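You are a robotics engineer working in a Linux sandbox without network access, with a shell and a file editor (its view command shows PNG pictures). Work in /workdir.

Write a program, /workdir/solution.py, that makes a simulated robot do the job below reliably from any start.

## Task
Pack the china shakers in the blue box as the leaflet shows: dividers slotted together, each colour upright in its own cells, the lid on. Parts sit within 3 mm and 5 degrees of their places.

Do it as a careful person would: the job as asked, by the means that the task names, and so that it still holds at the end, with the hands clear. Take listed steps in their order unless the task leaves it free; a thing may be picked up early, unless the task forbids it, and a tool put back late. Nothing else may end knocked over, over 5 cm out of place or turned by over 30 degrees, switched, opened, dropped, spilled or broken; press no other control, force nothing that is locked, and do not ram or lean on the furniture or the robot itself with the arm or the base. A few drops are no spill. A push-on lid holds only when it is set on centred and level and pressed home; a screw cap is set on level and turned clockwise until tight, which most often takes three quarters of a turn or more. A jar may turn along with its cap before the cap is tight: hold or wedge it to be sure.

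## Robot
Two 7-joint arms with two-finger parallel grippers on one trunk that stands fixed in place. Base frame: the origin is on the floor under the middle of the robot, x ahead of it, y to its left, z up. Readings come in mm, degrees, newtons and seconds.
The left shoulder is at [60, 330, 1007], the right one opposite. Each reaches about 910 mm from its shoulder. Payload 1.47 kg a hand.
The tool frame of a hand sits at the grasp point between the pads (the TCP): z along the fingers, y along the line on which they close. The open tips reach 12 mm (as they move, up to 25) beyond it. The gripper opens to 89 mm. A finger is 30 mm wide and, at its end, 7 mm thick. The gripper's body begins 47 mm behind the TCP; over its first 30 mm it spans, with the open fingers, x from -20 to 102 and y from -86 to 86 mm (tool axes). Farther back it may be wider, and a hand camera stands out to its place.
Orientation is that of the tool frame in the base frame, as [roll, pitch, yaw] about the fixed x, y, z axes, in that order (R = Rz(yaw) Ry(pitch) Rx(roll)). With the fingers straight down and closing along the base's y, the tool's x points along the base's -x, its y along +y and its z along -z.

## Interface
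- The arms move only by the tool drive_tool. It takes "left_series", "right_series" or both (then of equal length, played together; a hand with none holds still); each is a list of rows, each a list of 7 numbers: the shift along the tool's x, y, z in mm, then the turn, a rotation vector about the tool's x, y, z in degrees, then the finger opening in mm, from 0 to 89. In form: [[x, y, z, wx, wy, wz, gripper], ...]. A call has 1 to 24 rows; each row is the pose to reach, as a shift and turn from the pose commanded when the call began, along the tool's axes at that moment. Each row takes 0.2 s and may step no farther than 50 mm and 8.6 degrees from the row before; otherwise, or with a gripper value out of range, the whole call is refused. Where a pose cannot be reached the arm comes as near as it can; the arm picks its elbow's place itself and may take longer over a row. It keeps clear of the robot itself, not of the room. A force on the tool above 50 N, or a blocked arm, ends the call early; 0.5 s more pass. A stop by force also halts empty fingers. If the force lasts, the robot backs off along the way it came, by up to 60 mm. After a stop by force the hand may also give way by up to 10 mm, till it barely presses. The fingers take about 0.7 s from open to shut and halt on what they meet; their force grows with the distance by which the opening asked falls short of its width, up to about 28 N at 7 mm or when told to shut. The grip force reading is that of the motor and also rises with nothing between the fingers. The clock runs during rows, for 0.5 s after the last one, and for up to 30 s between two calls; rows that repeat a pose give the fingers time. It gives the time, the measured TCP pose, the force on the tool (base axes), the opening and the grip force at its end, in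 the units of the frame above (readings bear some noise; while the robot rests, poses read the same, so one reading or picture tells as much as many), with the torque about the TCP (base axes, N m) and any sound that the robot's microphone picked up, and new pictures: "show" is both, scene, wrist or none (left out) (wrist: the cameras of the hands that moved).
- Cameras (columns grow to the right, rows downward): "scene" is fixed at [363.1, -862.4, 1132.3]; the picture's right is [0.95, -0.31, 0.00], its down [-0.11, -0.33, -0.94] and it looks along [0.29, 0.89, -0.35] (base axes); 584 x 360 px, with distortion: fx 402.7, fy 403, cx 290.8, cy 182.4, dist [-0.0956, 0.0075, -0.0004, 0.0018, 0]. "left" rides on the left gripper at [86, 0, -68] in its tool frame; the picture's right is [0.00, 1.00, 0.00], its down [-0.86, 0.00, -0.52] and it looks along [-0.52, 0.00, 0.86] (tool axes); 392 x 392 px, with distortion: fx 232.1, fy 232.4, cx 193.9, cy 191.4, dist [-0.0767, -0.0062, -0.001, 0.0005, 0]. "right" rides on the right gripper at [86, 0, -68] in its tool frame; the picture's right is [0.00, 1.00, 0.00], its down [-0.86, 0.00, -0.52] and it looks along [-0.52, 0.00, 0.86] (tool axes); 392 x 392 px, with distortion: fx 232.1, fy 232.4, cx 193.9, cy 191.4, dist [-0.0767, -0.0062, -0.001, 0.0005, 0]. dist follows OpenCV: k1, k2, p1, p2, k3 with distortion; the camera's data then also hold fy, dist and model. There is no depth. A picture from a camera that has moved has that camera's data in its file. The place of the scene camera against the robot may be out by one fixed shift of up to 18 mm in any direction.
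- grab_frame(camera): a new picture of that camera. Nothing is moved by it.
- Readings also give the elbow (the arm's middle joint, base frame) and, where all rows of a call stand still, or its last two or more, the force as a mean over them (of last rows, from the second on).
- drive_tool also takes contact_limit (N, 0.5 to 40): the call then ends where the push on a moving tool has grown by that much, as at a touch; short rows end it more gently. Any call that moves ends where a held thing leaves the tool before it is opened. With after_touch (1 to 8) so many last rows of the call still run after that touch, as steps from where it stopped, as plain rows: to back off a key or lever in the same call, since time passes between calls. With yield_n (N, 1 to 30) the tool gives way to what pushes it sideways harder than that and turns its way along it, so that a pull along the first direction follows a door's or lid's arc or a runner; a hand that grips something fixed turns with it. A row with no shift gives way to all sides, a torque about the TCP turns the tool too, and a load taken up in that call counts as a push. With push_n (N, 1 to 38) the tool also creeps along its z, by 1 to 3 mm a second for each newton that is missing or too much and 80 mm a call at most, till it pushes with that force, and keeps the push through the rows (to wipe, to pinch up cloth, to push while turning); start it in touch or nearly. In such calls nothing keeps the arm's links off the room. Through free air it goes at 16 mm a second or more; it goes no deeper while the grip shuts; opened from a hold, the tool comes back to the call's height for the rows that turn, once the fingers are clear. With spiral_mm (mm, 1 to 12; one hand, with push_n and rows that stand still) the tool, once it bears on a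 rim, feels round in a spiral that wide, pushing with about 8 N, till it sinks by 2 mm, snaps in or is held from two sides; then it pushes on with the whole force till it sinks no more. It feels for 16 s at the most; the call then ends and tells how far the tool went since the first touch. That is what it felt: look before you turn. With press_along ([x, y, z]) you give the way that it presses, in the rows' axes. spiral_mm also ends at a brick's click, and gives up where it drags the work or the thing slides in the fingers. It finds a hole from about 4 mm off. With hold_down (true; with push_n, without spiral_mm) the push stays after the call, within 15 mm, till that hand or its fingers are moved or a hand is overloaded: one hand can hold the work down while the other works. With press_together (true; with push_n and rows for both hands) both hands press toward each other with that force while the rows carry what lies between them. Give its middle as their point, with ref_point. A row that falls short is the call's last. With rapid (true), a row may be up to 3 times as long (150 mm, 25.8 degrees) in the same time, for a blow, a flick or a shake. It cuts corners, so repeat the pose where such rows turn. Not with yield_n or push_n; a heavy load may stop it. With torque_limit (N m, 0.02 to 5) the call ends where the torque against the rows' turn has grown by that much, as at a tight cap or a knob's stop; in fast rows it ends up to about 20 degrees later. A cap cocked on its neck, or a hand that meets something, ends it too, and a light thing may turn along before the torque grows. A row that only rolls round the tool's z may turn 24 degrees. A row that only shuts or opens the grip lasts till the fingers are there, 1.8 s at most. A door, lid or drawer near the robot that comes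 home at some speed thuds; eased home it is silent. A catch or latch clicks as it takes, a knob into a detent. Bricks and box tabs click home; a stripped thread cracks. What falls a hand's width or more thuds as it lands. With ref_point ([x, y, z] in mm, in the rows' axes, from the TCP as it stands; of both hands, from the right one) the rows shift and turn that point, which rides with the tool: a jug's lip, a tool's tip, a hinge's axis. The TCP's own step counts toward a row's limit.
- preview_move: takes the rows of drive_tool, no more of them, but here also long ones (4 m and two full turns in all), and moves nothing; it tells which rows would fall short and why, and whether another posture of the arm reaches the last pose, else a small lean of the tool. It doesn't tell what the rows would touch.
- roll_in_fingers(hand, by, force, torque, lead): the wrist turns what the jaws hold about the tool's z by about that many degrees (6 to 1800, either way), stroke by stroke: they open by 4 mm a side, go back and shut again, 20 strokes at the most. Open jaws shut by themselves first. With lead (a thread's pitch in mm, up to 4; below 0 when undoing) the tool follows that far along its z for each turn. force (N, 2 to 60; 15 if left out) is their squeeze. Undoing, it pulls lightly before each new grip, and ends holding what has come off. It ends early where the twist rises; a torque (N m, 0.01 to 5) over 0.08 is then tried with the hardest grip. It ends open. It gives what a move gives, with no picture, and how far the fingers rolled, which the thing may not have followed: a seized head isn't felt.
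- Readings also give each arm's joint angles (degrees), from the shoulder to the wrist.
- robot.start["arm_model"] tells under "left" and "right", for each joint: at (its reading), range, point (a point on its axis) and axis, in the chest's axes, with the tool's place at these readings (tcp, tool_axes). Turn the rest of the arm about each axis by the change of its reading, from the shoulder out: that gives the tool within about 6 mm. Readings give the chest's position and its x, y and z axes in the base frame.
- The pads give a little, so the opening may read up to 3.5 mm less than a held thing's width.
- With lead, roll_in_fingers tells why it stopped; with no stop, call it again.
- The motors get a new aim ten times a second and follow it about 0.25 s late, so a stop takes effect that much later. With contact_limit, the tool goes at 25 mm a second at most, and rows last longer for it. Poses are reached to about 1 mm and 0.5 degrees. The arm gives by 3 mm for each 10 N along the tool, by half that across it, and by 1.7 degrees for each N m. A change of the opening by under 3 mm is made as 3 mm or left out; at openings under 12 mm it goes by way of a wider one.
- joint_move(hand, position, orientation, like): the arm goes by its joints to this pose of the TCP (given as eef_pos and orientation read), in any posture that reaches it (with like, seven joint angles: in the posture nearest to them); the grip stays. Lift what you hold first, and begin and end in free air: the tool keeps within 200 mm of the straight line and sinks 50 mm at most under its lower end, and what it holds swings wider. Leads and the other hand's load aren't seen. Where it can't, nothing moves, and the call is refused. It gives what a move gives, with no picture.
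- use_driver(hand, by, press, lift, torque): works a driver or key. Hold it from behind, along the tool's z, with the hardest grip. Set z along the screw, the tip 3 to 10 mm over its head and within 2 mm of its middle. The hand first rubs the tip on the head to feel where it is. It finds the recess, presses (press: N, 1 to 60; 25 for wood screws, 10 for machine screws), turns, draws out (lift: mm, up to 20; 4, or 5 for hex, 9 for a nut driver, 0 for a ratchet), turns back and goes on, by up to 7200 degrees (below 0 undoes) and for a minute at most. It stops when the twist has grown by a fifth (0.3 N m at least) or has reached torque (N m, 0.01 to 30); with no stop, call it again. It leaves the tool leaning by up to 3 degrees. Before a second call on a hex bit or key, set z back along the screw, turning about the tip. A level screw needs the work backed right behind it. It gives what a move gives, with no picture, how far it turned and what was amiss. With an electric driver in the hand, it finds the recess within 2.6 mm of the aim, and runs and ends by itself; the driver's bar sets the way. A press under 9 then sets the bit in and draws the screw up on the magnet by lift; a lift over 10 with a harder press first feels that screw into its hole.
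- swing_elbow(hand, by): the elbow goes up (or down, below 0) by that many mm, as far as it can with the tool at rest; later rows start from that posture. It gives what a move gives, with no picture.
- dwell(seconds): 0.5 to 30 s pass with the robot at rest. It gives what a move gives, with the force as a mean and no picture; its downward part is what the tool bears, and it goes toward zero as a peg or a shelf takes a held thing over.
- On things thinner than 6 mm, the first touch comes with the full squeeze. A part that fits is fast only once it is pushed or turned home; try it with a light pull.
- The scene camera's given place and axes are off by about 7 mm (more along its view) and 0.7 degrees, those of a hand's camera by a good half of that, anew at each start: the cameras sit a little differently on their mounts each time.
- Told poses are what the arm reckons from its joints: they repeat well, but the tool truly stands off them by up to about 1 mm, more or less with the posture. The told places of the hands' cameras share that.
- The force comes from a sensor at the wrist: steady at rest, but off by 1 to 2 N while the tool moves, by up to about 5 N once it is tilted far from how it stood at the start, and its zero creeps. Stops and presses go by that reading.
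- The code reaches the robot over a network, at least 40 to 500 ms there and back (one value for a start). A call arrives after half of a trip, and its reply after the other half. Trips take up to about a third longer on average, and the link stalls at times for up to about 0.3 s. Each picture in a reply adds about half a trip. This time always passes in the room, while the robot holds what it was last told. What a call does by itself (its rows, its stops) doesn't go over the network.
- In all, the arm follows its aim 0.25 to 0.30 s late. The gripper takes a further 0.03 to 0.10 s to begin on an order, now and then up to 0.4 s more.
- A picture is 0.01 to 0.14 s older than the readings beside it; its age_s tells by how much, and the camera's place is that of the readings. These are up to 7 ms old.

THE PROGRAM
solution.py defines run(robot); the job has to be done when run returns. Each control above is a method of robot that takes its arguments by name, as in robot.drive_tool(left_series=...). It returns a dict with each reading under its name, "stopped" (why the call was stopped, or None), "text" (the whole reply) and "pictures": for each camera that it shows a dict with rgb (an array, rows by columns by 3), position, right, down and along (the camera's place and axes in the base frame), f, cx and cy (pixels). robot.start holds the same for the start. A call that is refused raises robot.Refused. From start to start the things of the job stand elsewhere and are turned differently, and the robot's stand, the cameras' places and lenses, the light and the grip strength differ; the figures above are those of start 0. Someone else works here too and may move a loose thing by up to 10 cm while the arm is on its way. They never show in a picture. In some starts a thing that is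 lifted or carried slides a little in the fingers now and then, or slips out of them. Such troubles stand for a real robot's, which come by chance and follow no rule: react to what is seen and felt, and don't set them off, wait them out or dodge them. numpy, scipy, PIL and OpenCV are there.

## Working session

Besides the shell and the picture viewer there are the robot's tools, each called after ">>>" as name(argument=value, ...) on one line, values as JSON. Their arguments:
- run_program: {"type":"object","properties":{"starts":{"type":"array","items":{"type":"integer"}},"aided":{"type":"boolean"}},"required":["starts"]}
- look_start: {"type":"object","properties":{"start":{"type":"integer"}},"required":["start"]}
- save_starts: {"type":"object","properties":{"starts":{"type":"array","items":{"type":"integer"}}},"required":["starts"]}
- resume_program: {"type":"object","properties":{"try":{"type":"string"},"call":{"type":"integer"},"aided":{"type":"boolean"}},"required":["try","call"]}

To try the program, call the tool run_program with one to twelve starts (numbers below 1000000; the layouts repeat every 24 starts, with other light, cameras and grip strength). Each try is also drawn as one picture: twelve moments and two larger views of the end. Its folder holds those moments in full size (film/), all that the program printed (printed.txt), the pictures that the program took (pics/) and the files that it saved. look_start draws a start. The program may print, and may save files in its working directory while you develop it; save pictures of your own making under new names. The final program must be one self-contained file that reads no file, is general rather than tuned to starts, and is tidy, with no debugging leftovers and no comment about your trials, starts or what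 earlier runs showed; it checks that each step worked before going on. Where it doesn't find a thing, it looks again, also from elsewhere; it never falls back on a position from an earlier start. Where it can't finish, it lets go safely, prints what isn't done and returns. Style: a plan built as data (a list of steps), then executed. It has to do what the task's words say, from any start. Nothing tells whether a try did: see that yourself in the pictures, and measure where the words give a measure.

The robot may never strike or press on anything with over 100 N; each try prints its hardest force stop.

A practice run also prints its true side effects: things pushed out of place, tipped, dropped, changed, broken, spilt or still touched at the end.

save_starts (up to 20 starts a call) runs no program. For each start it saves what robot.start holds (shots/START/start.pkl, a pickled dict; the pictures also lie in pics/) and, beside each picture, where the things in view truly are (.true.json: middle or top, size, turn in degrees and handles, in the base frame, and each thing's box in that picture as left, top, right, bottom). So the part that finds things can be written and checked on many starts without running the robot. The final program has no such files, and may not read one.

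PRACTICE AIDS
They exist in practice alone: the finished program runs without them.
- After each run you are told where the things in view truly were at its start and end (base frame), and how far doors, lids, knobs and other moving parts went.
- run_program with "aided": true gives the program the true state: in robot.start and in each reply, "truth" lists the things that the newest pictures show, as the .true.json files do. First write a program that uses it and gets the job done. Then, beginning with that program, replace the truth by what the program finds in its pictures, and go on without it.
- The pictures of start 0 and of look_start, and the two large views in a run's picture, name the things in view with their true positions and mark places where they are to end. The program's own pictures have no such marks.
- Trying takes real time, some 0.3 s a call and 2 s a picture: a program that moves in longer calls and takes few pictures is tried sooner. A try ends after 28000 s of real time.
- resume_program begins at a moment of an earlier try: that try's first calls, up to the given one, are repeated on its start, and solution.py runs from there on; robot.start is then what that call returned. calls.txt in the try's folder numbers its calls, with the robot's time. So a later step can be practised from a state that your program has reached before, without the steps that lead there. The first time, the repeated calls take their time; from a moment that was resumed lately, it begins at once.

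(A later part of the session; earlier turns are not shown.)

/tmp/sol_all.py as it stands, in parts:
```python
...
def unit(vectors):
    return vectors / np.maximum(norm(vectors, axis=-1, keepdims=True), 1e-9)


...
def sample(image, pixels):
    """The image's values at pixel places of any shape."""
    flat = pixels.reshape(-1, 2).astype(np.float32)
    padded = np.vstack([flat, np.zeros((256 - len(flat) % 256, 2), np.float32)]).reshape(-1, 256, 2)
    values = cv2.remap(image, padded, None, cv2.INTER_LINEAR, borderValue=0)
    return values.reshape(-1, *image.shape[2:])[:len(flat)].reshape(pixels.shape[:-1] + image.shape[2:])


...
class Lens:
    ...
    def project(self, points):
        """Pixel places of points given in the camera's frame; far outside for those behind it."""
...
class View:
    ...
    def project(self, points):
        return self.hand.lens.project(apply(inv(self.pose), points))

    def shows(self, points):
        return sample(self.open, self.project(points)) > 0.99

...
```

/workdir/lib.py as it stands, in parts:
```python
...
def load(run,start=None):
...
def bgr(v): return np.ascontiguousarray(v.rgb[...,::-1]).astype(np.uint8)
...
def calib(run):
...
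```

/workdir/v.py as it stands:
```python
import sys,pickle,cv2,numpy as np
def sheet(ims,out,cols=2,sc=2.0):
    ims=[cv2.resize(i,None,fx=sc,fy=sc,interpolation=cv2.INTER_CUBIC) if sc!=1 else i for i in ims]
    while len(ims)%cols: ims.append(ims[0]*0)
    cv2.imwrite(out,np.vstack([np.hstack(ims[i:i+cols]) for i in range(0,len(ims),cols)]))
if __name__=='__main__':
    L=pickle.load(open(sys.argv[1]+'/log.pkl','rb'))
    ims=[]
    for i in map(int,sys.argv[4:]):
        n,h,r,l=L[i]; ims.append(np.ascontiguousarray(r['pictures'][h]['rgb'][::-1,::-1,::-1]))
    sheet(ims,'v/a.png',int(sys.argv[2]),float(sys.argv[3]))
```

```bash
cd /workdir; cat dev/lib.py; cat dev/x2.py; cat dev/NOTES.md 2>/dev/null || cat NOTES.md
```

```text
import pickle,time
def run(robot):
    LOG=[('start',None,robot.start,robot.start)]
    H=[Hand(robot,s) for s in ('left','right')]
    out=open('dbg.txt','w')
    def snap(h,name):
        r=robot.grab_frame(camera=h.side); LOG.append((name,h.side,r,h.reply)); return View(h,r['pictures'][h.side])
    table=Table(H)
    for h in H: table.add(View(h,robot.start['pictures'][h.side]))
    try:
        for h in sorted(H,key=lambda h:abs(h.pose[1,3])):
            h.order=0.; h.repose(h.rest); h.open_to(0)
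        cur=None
        for k in range(20):
            w=table.wanted()
            best=max(((gain(h,p,f,*w)*(1 if h is cur else 0.6),h,p) for h in H for f in [h.open_field()] for p in lookouts(h,table)),key=lambda x:x[0])
            g,h,p=best
            print(k,round(g),h.side,p[:3,3].round(),round(h.spin(p)),lean_and_yaw(p)[0].round(),h.reply['t'],file=out,flush=True)
            if g<22: break
            if cur and cur is not h: cur.move(cur.rest)
            cur=h; h.move(p); table.add(snap(h,'survey'))
        cur.move(cur.rest)
        T={}
        for t in robot.start['truth']: T.setdefault(t['name'],[]).append(t)
        box=np.array(T['blue shaker box'][0]['centre'])
        def view(h,pt,spin,ln,d,name):
            A=bearing(pt-h.shoulder); R=tool_pose((0,0,0),A+spin,polar(A,ln))
            ray=h.mount[:3,:3]@unit(np.array([0,-.2,1]))
            P=shift(*(pt-R[:3,:3]@(h.mount[:3,3]+d*ray)))@R
            while h.slack(P)<10: P=shift(*unit(h.shoulder-P[:3,3])*[5,5,0])@P
            h.move(P); snap(h,name)
        h=H[0]
        for sp in (100,0,-100): view(h,box,sp,12,260,'box')
        if box[1]<350:
            h.move(h.rest); h=H[1]
            for sp in (100,0,-100): view(h,box,sp,25,270,'box')
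        def near(name,p,r):
            c=[t for t in r['truth'] if t['name']==name]
            return min(c,key=lambda t:norm(np.array(t['centre'])-p)) if c else None
        def truth(): 
            r=robot.grab_frame(camera=h.side); LOG.append(('lift',h.side,r,h.reply)); return r
        todo=[min(T['long divider'],key=lambda t:norm(np.array(t['centre'])-h.shoulder))]
        todo+=[t for n in T if 'china' in n for t in T[n] if t['tilt']<3 and norm((np.array(t['centre'])-h.shoulder)[:2])<690][:5]
        for t in todo:
            name=t['name']; c=np.array(t['centre']); div='div' in name
            for again in range(2):
                A=bearing(c-h.shoulder)
                yaw=t['yaw'] if div else A
                if abs(wrap(yaw-A))>90: yaw+=180
                gap=14 if div else 44
                G=tool_pose(c+UP*((20-22+25) if div else (31-14+23)),yaw)
                if div and h.slack(G)<0: G=shift(*-polar(yaw,25))@G
                h.move(raised(G,130),gap=gap); h.move(raised(G,40))
                t2=near(name,c,truth())
                if t2 is None or norm(np.array(t2['centre'])-c)<3: break
                print('MOVED',name,c,t2,file=out); t=t2; c=np.array(t['centre']); h.move(raised(G,130))
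            if h.slack(G)<-3 or t2 is None: h.move(raised(G,130)); continue
            h.move(G,step=20); h.open_to(0)
            s=f'{name} t={h.reply["t"]} gap {h.gap}'
            lost=False
            for P in (raised(G,60),shift(*-polar(A,60),130)@G@turn(z=40),shift(*-polar(A,20),130)@G,raised(G,12)):
                h.move(P); r=truth(); t2=near(name,P[:3,3],r)
                if t2: s+=f' | {h.gap} {(apply(inv(h.pose),t2["centre"])-apply(inv(G),c)).round(1)} {t2["tilt"]}'
                if h.gap<1.5: lost=True; s+=f' LOST {t2} {h.reply["text"][-200:]!r}'; break
            print(s,file=out,flush=True)
            if not lost:
                h.drive(h.route([raised(G,-2)],5),contact_limit=4); h.open_to(gap); h.move(raised(G,130))
            else: h.move(raised(G,130))
    except Trouble as e: print(e); print(e,file=out)
    pickle.dump(LOG,open('log.pkl','wb'))
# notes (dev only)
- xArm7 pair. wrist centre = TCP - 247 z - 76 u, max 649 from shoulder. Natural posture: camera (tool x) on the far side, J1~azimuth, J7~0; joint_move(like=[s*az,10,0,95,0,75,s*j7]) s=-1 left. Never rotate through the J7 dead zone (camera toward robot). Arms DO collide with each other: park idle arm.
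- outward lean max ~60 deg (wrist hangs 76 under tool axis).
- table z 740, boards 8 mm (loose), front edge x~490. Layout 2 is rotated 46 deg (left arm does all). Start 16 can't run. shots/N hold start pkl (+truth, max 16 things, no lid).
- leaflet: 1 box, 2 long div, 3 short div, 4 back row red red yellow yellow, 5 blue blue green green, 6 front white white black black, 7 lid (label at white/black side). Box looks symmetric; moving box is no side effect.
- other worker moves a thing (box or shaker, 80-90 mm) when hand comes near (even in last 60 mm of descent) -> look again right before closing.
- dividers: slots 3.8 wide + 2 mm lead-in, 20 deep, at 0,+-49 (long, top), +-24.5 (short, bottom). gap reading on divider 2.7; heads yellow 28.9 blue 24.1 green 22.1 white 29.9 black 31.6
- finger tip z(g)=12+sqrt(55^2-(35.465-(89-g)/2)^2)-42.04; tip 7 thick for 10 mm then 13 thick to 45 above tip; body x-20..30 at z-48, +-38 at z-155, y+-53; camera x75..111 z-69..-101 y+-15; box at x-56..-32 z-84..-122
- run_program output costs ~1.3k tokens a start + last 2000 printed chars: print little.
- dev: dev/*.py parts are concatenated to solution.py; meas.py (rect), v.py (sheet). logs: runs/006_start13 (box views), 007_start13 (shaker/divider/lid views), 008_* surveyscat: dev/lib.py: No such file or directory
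```

```bash
cd /workdir; cat lib.py; cat v.py meas.py; cat dev/xlib.py | head -60; ls runs; ls runs/010_start24; ls shots
```

```text
import pickle,glob,types,sys,time,cv2,numpy as np
from v import sheet
np.set_printoptions(precision=2,suppress=True,linewidth=200)
src=''.join(open(f).read() for f in sorted(glob.glob('/workdir/dev/p[0-9]*.py')))
open('/tmp/sol_all.py','w').write(src)
exec(compile(src,'/tmp/sol_all.py','exec'),globals())
class Fake:
    def __init__(s,start): s.start=start
def load(run,start=None):
    L=pickle.load(open(f'/workdir/runs/{run}/log.pkl','rb'))
    st=L[0][2] if L[0][0]=='start' else pickle.load(open(f'/workdir/shots/{run.split("start")[1]}/start.pkl','rb'))
    H={s:Hand(Fake(st),s) for s in ('left','right')}
    V={}
    for k,s in enumerate(H): V[-1-k]=View(H[s],st['pictures'][s]); V[-1-k].name='start'
    for i,(n,h,r,l) in enumerate(L):
        if h is None: continue
        H[h].read(l); V[i]=View(H[h],r['pictures'][h]); V[i].name=n; V[i].truth=r.get('truth')
    return H,V,L
def bgr(v): return np.ascontiguousarray(v.rgb[...,::-1]).astype(np.uint8)
def truths(L):
    T={}
    for n,h,r,l in L:
        if n=='lift': break
        for t in r.get('truth') or []:
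            c=np.array(t['centre']); k=T.setdefault(t['name'],[])
            if all(norm(c-np.array(u['centre']))>12 for u in k): k.append(t)
    return T
class Plot:
    def __init__(s,xr,yr,step=(.2,.2),n=700):
        s.xr,s.yr,s.n=xr,yr,n; s.im=np.full((n,n,3),255,np.uint8)
        for x in np.arange(np.ceil(xr[0]/step[0])*step[0],xr[1],step[0]):
            u=int(s.uv(x,0)[0]); s.im[:,u]=215; cv2.putText(s.im,f'{x:.3g}' if abs(x)>1e-6 else '0',(u+1,n-4),0,.35,(0,0,0))
        for y in np.arange(np.ceil(yr[0]/step[1])*step[1],yr[1],step[1]):
            u=int(s.uv(0,y)[1]); s.im[min(u,n-1)]=215; cv2.putText(s.im,f'{y:.3g}' if abs(y)>1e-6 else '0',(1,u-2),0,.35,(0,0,0))
    def uv(s,x,y): return (x-s.xr[0])/(s.xr[1]-s.xr[0])*s.n,(s.yr[1]-y)/(s.yr[1]-s.yr[0])*s.n
    def dots(s,x,y,c,r=1):
        for u,v in zip(*s.uv(np.array(x),np.array(y))): cv2.circle(s.im,(int(u),int(v)),r,c,-1)
COL={'red':(0,0,255),'yellow':(0,200,220),'blue':(255,0,0),'green':(0,170,0),'white':(255,0,255),'black':(0,0,0),'cream':(220,220,0),'card':(20,70,140),'navy':(120,40,0),'wood':(100,170,255),'tab':(80,0,140),'table':(150,150,150)}
def tonemap(v):
    o=np.zeros((392,392,3))+60.
    for k in ('table','wood','card','tab','white','cream','black','navy','red','yellow','blue','green'):
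        t=v.tone(k)[...,None]; o=o*(1-t)+t*np.array(COL[k])
    return o.astype(np.uint8)
def draw(v,things,sc=3,others=(),im=None):
    a=cv2.resize(bgr(v),None,fx=sc,fy=sc,interpolation=cv2.INTER_CUBIC) if im is None else im
    for t in things:
        f=trace(t,v,others,2)
        if f:
            uv=v.project(apply(t.pose,f.points)); w=misses(f,1.8)[1]
            for p,x in zip(uv,w): cv2.circle(a,tuple(((p+.5)*sc*16-8).astype(int)),10 if sc<2.5 else 18,(0,255,0) if x>.3 else (0,0,255) if x<.1 else (0,255,255),-1,cv2.LINE_AA,4)
    return a
def crop(v,things,pt,r,size=400,others=(),dots=True):
    c=v.project(np.array(pt,float)); rp=r*232/max(apply(inv(v.pose),pt)[2],30); sc=size/(2*rp)
    M=np.array([[sc,0,size/2-sc*c[0]],[0,sc,size/2-sc*c[1]]]); a=cv2.warpAffine(bgr(v),M,(size,size),flags=cv2.INTER_CUBIC)
    for t in things if dots else ():
        f=trace(t,v,others,2)
        if f:
            uv=v.project(apply(t.pose,f.points)); w=misses(f,1.8)[1]
            for p,x in zip(uv@M[:,:2].T+M[:,2],w): cv2.circle(a,tuple((p*16).astype(int)),18,(0,255,0) if x>.3 else (0,0,255) if x<.1 else (0,255,255),-1,cv2.LINE_AA,4)
    return a
def xyyaw(T): return np.r_[T[:3,3],bearing(T[:3,0])]
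from scipy.spatial import cKDTree
def measure(make,params,jobs,free=None,rounds=(3,2,2,2),sig=3.0):
    """jobs: list of (freedom dict, views, hands, others, things using make)"""
    free=free or list(params)
    for reach in rounds:
        sh=make(**params); dsh=[make(**{**params,k:params[k]+0.01}) for k in free]
        N=np.eye(len(free))/sig**2; b=np.zeros(len(free)); res=[]
        for freedom,views,hands,others,using in jobs:
            for t in using: t.shape=sh
            fit(freedom,views,others,(reach,),hands)
            movers=list(freedom)+list(hands); n=6*len(movers); P=len(free)
            A=np.zeros((n+P,n+P)); A[:n,:n]=np.diag(np.concatenate([freedom.get(m,MOUNT_DOUBT) for m in movers])**-2.); g=np.zeros(n+P)
            for t in using:
                for v in views:
                    f=trace(t,v,others,reach)
                    if not f: continue
                    w_,wt=misses(f,reach*.5); wt=wt*min(1,np.sqrt(40/len(wt))); lo,lc=levers(f); J=np.zeros((len(wt),n+P))
                    i=movers.index(t); J[:,6*i:6*i+6]=lo
                    if v.hand in movers: i=movers.index(v.hand); J[:,6*i:6*i+6]=lc
                    eye=apply(inv(t.pose),v.eye)
                    for k,s2 in enumerate(dsh):
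                        pts=s2.edges[:,0] if isinstance(s2,Blocks) else s2.outline(eye).points
                        d,ix=cKDTree(pts).query(f.points); J[:,n+k]=np.where(d<.1,((pts[ix]-f.points)*lo[:,:3]).sum(1)/0.01,0)
                    A+=J.T@(J*wt[:,None]); g+=J.T@(w_*wt); res.append(w_[wt>.05])
            K=A[n:,:n]@inv(A[:n,:n]); N+=A[n:,n:]-K@A[:n,n:]; b+=g[n:]-K@g[:n]
        d=np.linalg.solve(N,b)
        for k,x in zip(free,d): params[k]=float(params[k]+x)
    print({k:round(v,2) for k,v in params.items()},'sd',np.sqrt(np.diag(inv(N))),'rms',np.concatenate(res).std())
    return params
def fixes(H): return ' '.join(f'{h.side[0]}{np.r_[h.fix[:3,3],turn_of(h.fix)]}' for h in H.values())
def rv(v,T,o,ex,ey,xr,yr,sc,grid=10,gam=1):
    xs=np.arange(xr[0],xr[1],1/sc);ys=np.arange(yr[1],yr[0],-1/sc);X,Y=np.meshgrid(xs,ys)
    uv=v.project(apply(T,np.array(o)+X[...,None]*np.array(ex)+Y[...,None]*np.array(ey))).astype(np.float32)
    im=cv2.remap((255*(bgr(v)/255)**gam).astype(np.uint8),uv,None,cv2.INTER_CUBIC); o=im.copy()
    for x in range(int(np.ceil(xr[0]/grid))*grid,int(xr[1]),grid): u=int(round((x-xr[0])*sc)); o[:,u]=(0,255,255); cv2.putText(im,str(x),(u,10),0,.33,(0,255,255))
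    for y in range(int(np.floor(yr[1]/grid))*grid,int(yr[0]),-grid): u=int(round((yr[1]-y)*sc)); o[u]=(0,255,255); cv2.putText(im,str(y),(0,u),0,.33,(0,255,255))
    return cv2.addWeighted(im,.8,o,.2,0)
FR=(20,20,1,.1,.1,10)
def calib(run):
    H,V,L=load(run); T=truths(L); t=T['blue shaker box'][0]; ref=shift(*t['centre'][:2],740)@turn(z=t['yaw'])
    for h in H.values():
        box=Thing('box',BOX,ref); vs=[v for v in V.values() if v.hand is h and v.name!='lift' and (norm(v.eye-box.middle)<420 or v.name=='start')]
        fit({box:FR},vs,reaches=(12,8,5,3,2),hands=[h])
        if len(vs)>3:
            for v in V.values():
                if v.hand is h: v.told=shift(*ref[:3,3]-box.pose[:3,3])@v.told
    return H,V,L,T,Thing('box',BOX,ref)
import sys,pickle,cv2,numpy as np
def sheet(ims,out,cols=2,sc=2.0):
    ims=[cv2.resize(i,None,fx=sc,fy=sc,interpolation=cv2.INTER_CUBIC) if sc!=1 else i for i in ims]
    while len(ims)%cols: ims.append(ims[0]*0)
    cv2.imwrite(out,np.vstack([np.hstack(ims[i:i+cols]) for i in range(0,len(ims),cols)]))
if __name__=='__main__':
    L=pickle.load(open(sys.argv[1]+'/log.pkl','rb'))
    ims=[]
    for i in map(int,sys.argv[4:]):
        n,h,r,l=L[i]; ims.append(np.ascontiguousarray(r['pictures'][h]['rgb'][::-1,::-1,::-1]))
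    sheet(ims,'v/a.png',int(sys.argv[2]),float(sys.argv[3]))
import pickle,cv2,numpy as np
from scipy.spatial.transform import Rotation as Rot
np.set_printoptions(precision=2,suppress=True,linewidth=200)
def rpy(v): return Rot.from_euler('xyz', v, degrees=True).as_matrix()
def Rz(a): return Rot.from_euler('z', a, degrees=True).as_matrix()
def proj(p,P,cal=np.zeros(6)):
    R=np.array([p['right'],p['down'],p['along']]).T
    u,_,vt=np.linalg.svd(R);R=u@vt
    c=p['position']+R@cal[:3];R=R@Rot.from_rotvec(cal[3:],degrees=True).as_matrix()
    Q=(P-c)@R;x=Q[...,0]/Q[...,2];y=Q[...,1]/Q[...,2];r=x*x+y*y;k1,k2,p1,p2,k3=p['dist']
    return np.stack([p['f']*(x*k+2*p1*x*y+p2*(r+2*x*x))+p['cx'],p['fy']*(y*k+p1*(r+2*y*y)+2*p2*x*y)+p['cy']],-1)
def rect(p,o,ex,ey,xr,yr,sc,grid=10,cal=np.zeros(6),gain=1,gam=1):
    xs=np.arange(xr[0],xr[1],1/sc);ys=np.arange(yr[1],yr[0],-1/sc)
    X,Y=np.meshgrid(xs,ys);P=np.array(o)+X[...,None]*np.array(ex)+Y[...,None]*np.array(ey)
    uv=proj(p,P,cal).astype(np.float32)
    im=cv2.remap(np.ascontiguousarray(p['rgb'][...,::-1]),uv[...,0],uv[...,1],cv2.INTER_CUBIC)
    im=np.clip(255*(im/255*gain)**gam,0,255).astype(np.uint8)
    o=im.copy()
    for x in range(int(np.ceil(xr[0]/grid))*grid,int(xr[1]),grid):
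        u=int(round((x-xr[0])*sc));cv2.line(o,(u,0),(u,2000),(0,255,255),1)
    for y in range(int(np.ceil(yr[0]/grid))*grid,int(yr[1]),grid):
        v=int(round((yr[1]-y)*sc));cv2.line(o,(0,v),(3000,v),(0,255,255),1)
    im=cv2.addWeighted(im,.75,o,.25,0)
    st=grid*int(np.ceil(30/(grid*sc)))
    for x in range(int(np.ceil(xr[0]/st))*st,int(xr[1]),st): cv2.putText(im,str(x),(int((x-xr[0])*sc)-8,10),0,.33,(0,255,255),1)
    for y in range(int(np.ceil(yr[0]/st))*st,int(yr[1]),st): cv2.putText(im,str(y),(0,int((yr[1]-y)*sc)+4),0,.33,(0,255,255),1)
    return im
import numpy as np, pickle, time, cv2
from scipy.spatial.transform import Rotation as Rot
def rpy(v): return Rot.from_euler('xyz', v, degrees=True).as_matrix()
def Rz(a): return Rot.from_euler('z', a, degrees=True).as_matrix()
def Ry(a): return Rot.from_euler('y', a, degrees=True).as_matrix()
def Rx(a): return Rot.from_euler('x', a, degrees=True).as_matrix()
DOWN=np.diag([-1.,1,-1])
def tool(yaw=0,pitch=0): return Rz(yaw)@Ry(pitch)@DOWN
CAMP=np.array([86,0,-68.]); CAMA=np.array([-0.5178,0,0.8555])
class X:
    def __init__(s,robot):
        s.r=robot; s.last=robot.start; s.g={h:robot.start[h+'_finger_gap'] for h in('left','right')}; s.log=[]
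        s.cmd={h:s.pose(h) for h in ('left','right')}
    def pose(s,h): return np.array(s.last[h+'_eef_pos']),rpy(s.last[h+'_orientation'])
    def go(s,h,p,R=None,g=None,step=45,hold=1,**kw):
        p=np.array(p,float)
        if R is None: R=s.cmd[h][1]
        if g is not None: s.g[h]=g
        while True:
            p0,R0=s.cmd[h]
            d=R0.T@(p-p0); w=Rot.from_matrix(R0.T@R).as_rotvec(degrees=True)
            n=int(max(1,np.ceil(np.linalg.norm(d)/step),np.ceil(np.linalg.norm(w)/8)))
            m=min(n,24-hold)
            rows=[list(d*(i/n))+list(w*(i/n))+[min(89,s.g[h])] for i in list(range(1,m+1))+[m]*hold]
            t=time.time()
            s.last=s.r.drive_tool(**{h+'_series':[[float(x) for x in r] for r in rows]},**kw)
            s.cmd[h]=(p0+R0@d*m/n,R0@Rot.from_rotvec(w*m/n,degrees=True).as_matrix())
            pm,Rm=s.pose(h)
            print(h,'t',s.last['t'],'err',np.round(pm-s.cmd[h][0],1),round(Rot.from_matrix(Rm@s.cmd[h][1].T).magnitude()*57.3,2),'stop',s.last['stopped'],'F',s.last[h+'_ft_force'],'gap',s.last[h+'_finger_gap'],'J',s.last[h+'_joint angles'],'real %.1f'%(time.time()-t))
            if s.last['stopped'] or np.linalg.norm(pm-s.cmd[h][0])>8:
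                print(s.last['text']); s.cmd[h]=(pm,Rm); return s.last
            if m==n: return s.last
    def aim(s,h,pt,dist,yaw,pitch,**kw):
        R=tool(yaw,pitch); return s.go(h,np.array(pt)-R@(CAMP+dist*CAMA),R,**kw)
    def snap(s,h,name):
        r=s.r.grab_frame(camera=h)
        s.log.append((name,h,r,s.last))
        pickle.dump(s.log,open('log.pkl','wb'))
        return r
SH={'left':np.array([60,330,1007.]),'right':np.array([60,-330,1007.])}
def like(h,p,R):
    d=np.array(p)-SH[h]; az=np.degrees(np.arctan2(d[1],d[0])); s=-1 if h=='left' else 1
    yaw=np.degrees(np.arctan2(R[1,0],R[0,0])); j7=(az-yaw+180)%360-180
    return [s*az,10,0,95,0,75,s*j7]
def jm(x,h,p,R):
    t=time.time()
    x.last=x.r.joint_move(hand=h,position=[float(v) for v in p],orientation=[float(v) for v in Rot.from_matrix(R).as_euler('xyz',degrees=True)],like=[float(v) for v in like(h,p,R)])
    x.cmd[h]=(np.array(p,float),R)
    print('jm',h,x.last['t'],x.last[h+'_eef_pos'],x.last[h+'_joint angles'],time.time()-t)
def lean(az,a): return Rot.from_rotvec(np.array([np.sin(np.radians(az)),-np.cos(np.radians(az)),0])*a,degrees=True).as_matrix()
def aimR(x,h,pt,dist,R,**kw): return x.go(h,np.array(pt)-R@(CAMP+dist*CAMA),R,**kw)
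002_start1
004_start0
005_start0
006_start13
007_start13
008_start0
008_start11
008_start2
009_start12
009_start2
010_start24
010_start25
010_start26
010_start27
010_start28
010_start29
010_start30
010_start31
010_start32
010_start33
010_start34
010_start35
011_start27
calls.txt
dbg.txt
film
film.png
log.pkl
pics
printed.txt
solution.py
0
1
10
11
12
13
14
15
17
18
19
2
20
21
22
23
3
4
5
6
7
8
9
```

View /workdir/start0/pics/000_scene.png

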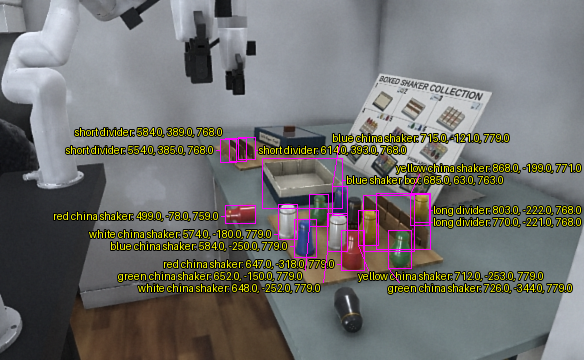

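```bash
cd /workdir; cat > t.py <<'E'
from lib import *
import pickle
ims=[]
for n in range(24,36):
    H,V,L,T,box=calib(f'010_start{n}')
    vs=[v for v in V.values() if v.name in('survey','box')]
    x,y=np.meshgrid(np.arange(1050,200,-2.),np.arange(800,-600,-2.),indexing='ij'); P=np.dstack([x,y,x*0+775])
    best=np.zeros(x.shape); im=np.zeros(x.shape+(3,))
    for v in vs:
        s=v.shows(P)*unit(v.eye-P)[...,2]; m=s>best; best[m]=s[m]; im[m]=sample(v.rgb,v.project(P))[m]
    im=np.ascontiguousarray(im[...,::-1]).astype(np.uint8); cv2.putText(im,str(n),(5,20),0,.7,(0,255,255),2)
    ims.append(im)
sheet(ims[:6],'v/a.png',2,1); sheet(ims[6:],'v/b.png',2,1)
E
time python t.py
```

```text
real	0m25.459s
user	0m25.460s
sys	0m0.664s
```

View /workdir/v/a.png

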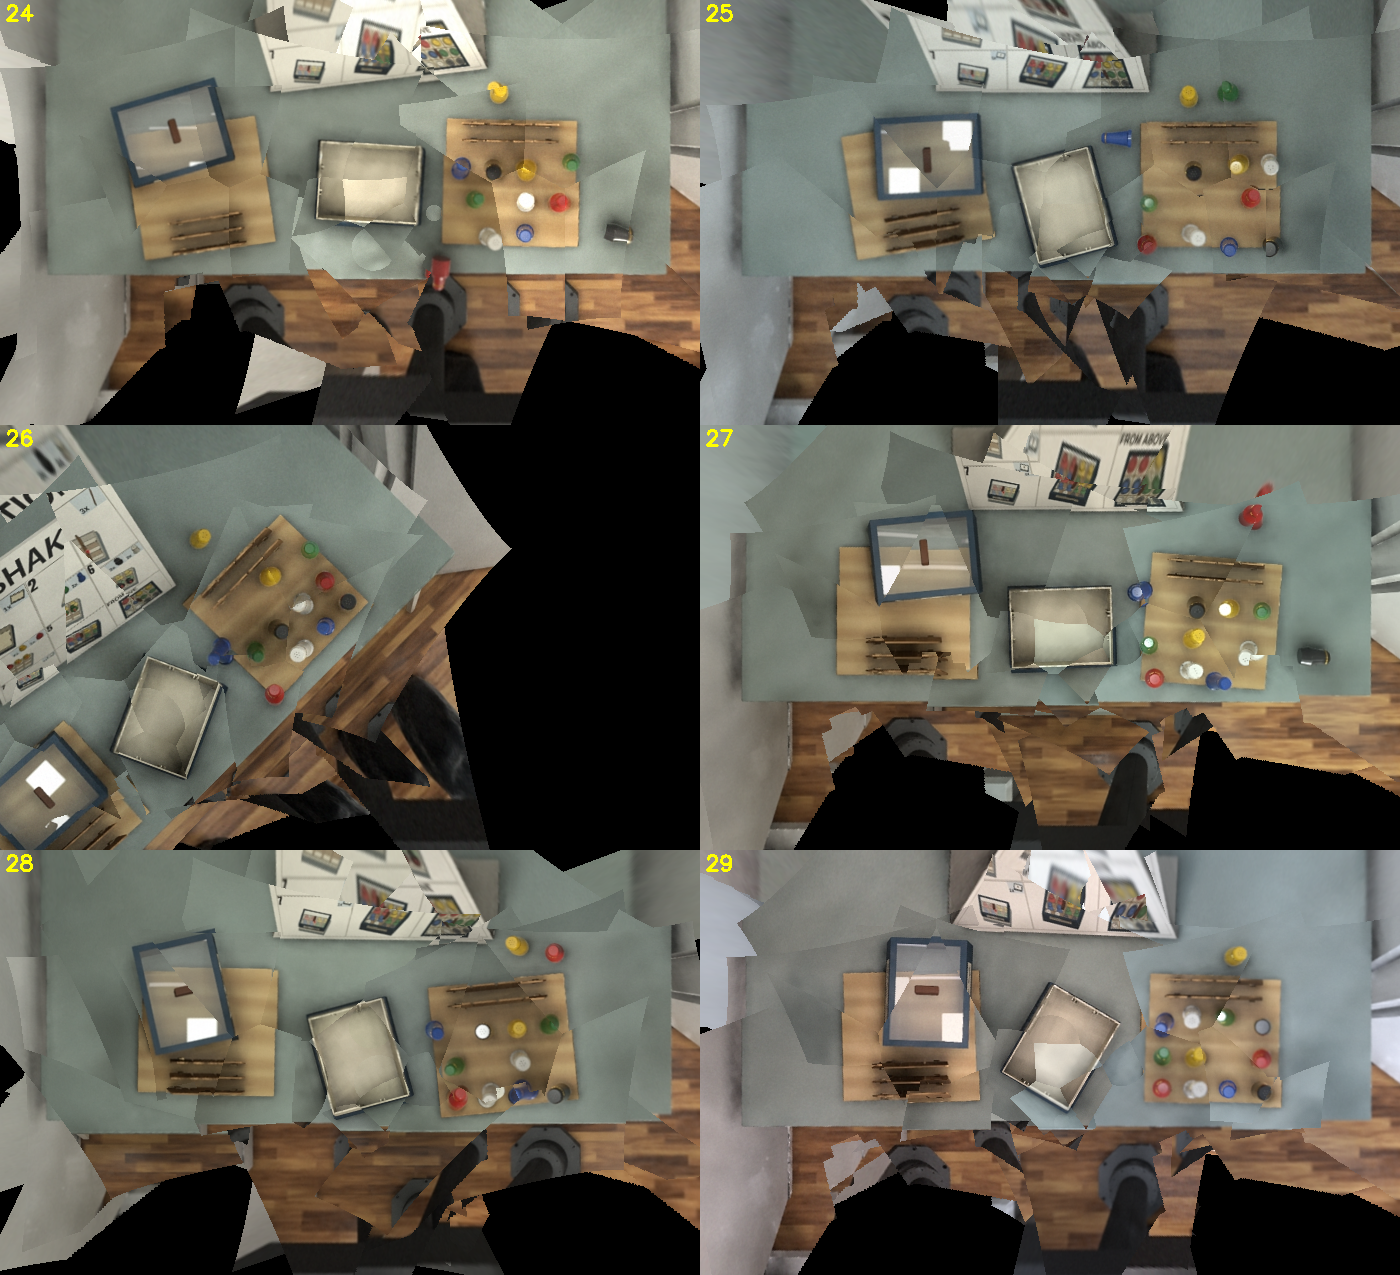

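View /workdir/v/b.png

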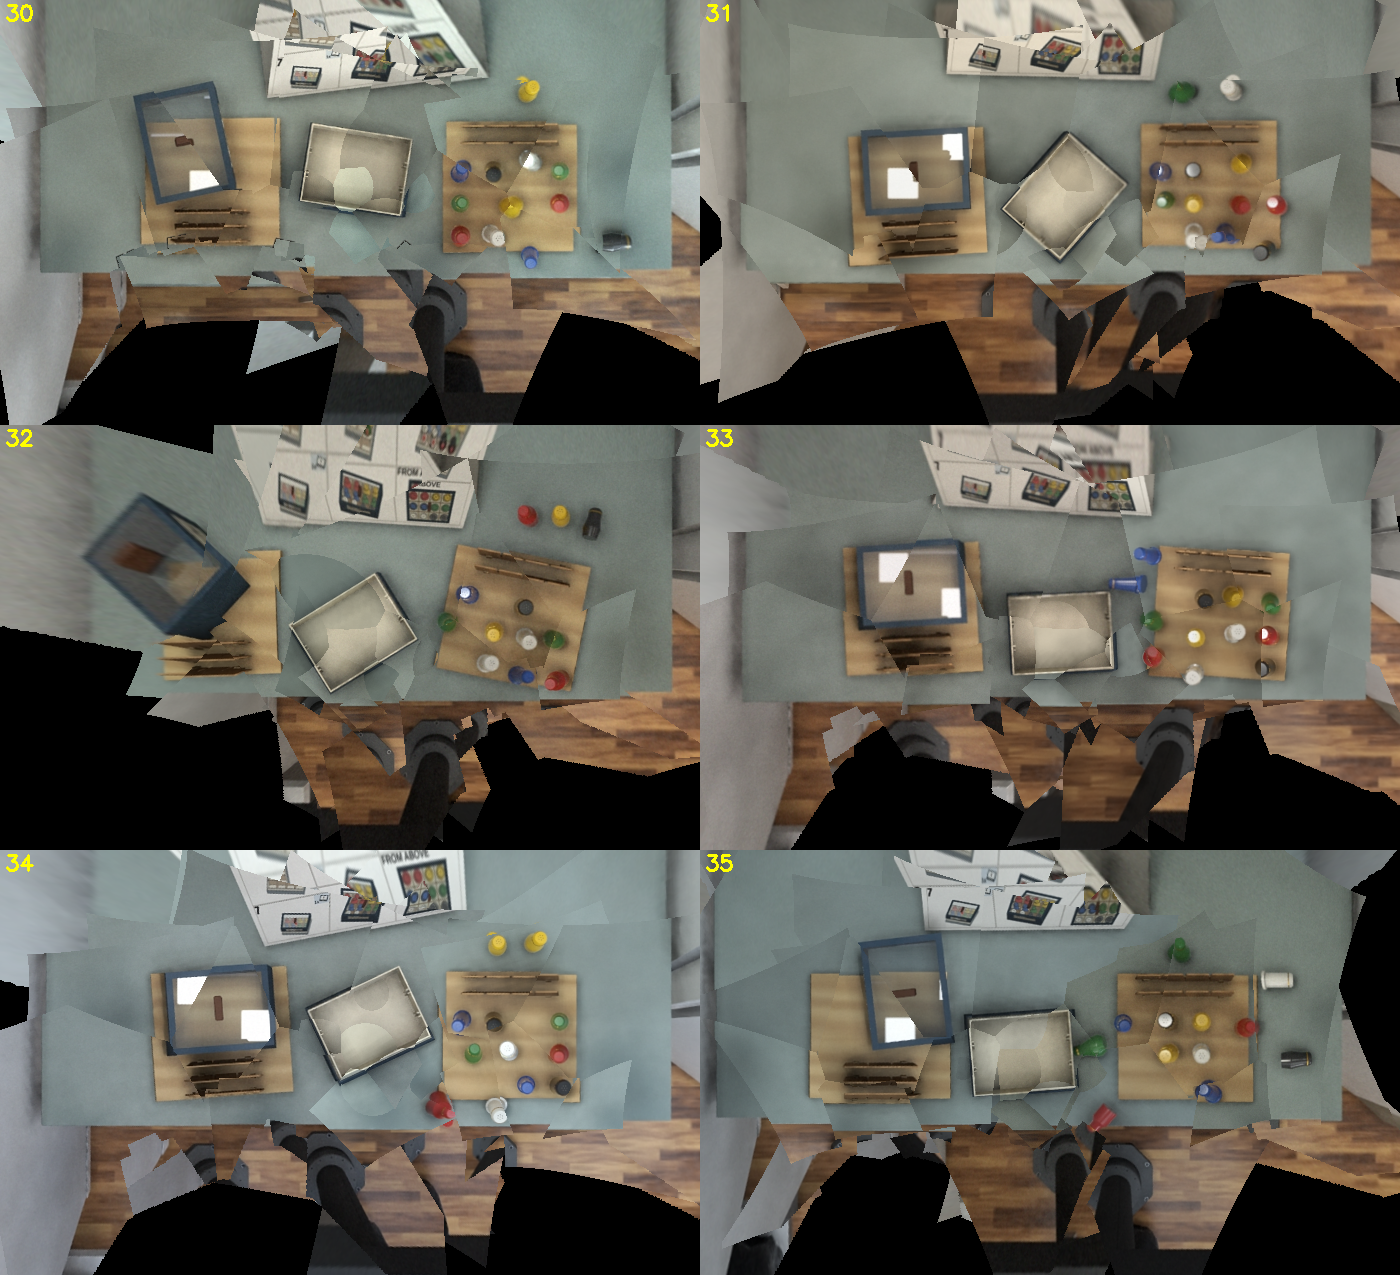

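```bash
cd /workdir; cat > t.py <<'E'
from lib import *
H,V,L=load('007_start13')
print([(i,v.name,v.hand.side[0]) for i,v in V.items()])
sheet([bgr(V[i])[::-1,::-1] for i in range(31,37)],'v/a.png',3,1.3)
E
time python t.py
```

```text
[(-1, 'start', 'l'), (-2, 'start', 'r'), (0, 'prered', 'r'), (1, 'atred', 'r'), (2, 'ownred', 'r'), (3, 'sidered', 'l'), (4, 'preyellow', 'r'), (5, 'atyellow', 'r'), (6, 'ownyellow', 'r'), (7, 'sideyellow', 'l'), (8, 'preblue', 'r'), (9, 'atblue', 'r'), (10, 'ownblue', 'r'), (11, 'sideblue', 'l'), (12, 'pregreen', 'r'), (13, 'atgreen', 'r'), (14, 'owngreen', 'r'), (15, 'sidegreen', 'l'), (16, 'prewhite', 'r'), (17, 'atwhite', 'r'), (18, 'ownwhite', 'r'), (19, 'sidewhite', 'l'), (20, 'preblack', 'r'), (21, 'atblack', 'r'), (22, 'ownblack', 'r'), (23, 'sideblack', 'l'), (24, 'prelong', 'r'), (25, 'atlong', 'r'), (26, 'ownlong', 'r'), (27, 'ownlong', 'r'), (28, 'sidelong', 'l'), (29, 'sidelong', 'l'), (30, 'sidelong', 'l'), (31, 'lid', 'l'), (32, 'lid', 'l'), (33, 'lid', 'l'), (34, 'lid', 'l'), (35, 'lid', 'l'), (36, 'lid', 'l'), (37, 'lid', 'l'), (38, 'preshort', 'l'), (39, 'atshort', 'l'), (40, 'ownshort', 'l'), (41, 'sideshort', 'r'), (42, 'ownshort', 'l'), (43, 'sideshort', 'r')]
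real	0m1.050s
user	0m1.047s
sys	0m0.183s
```

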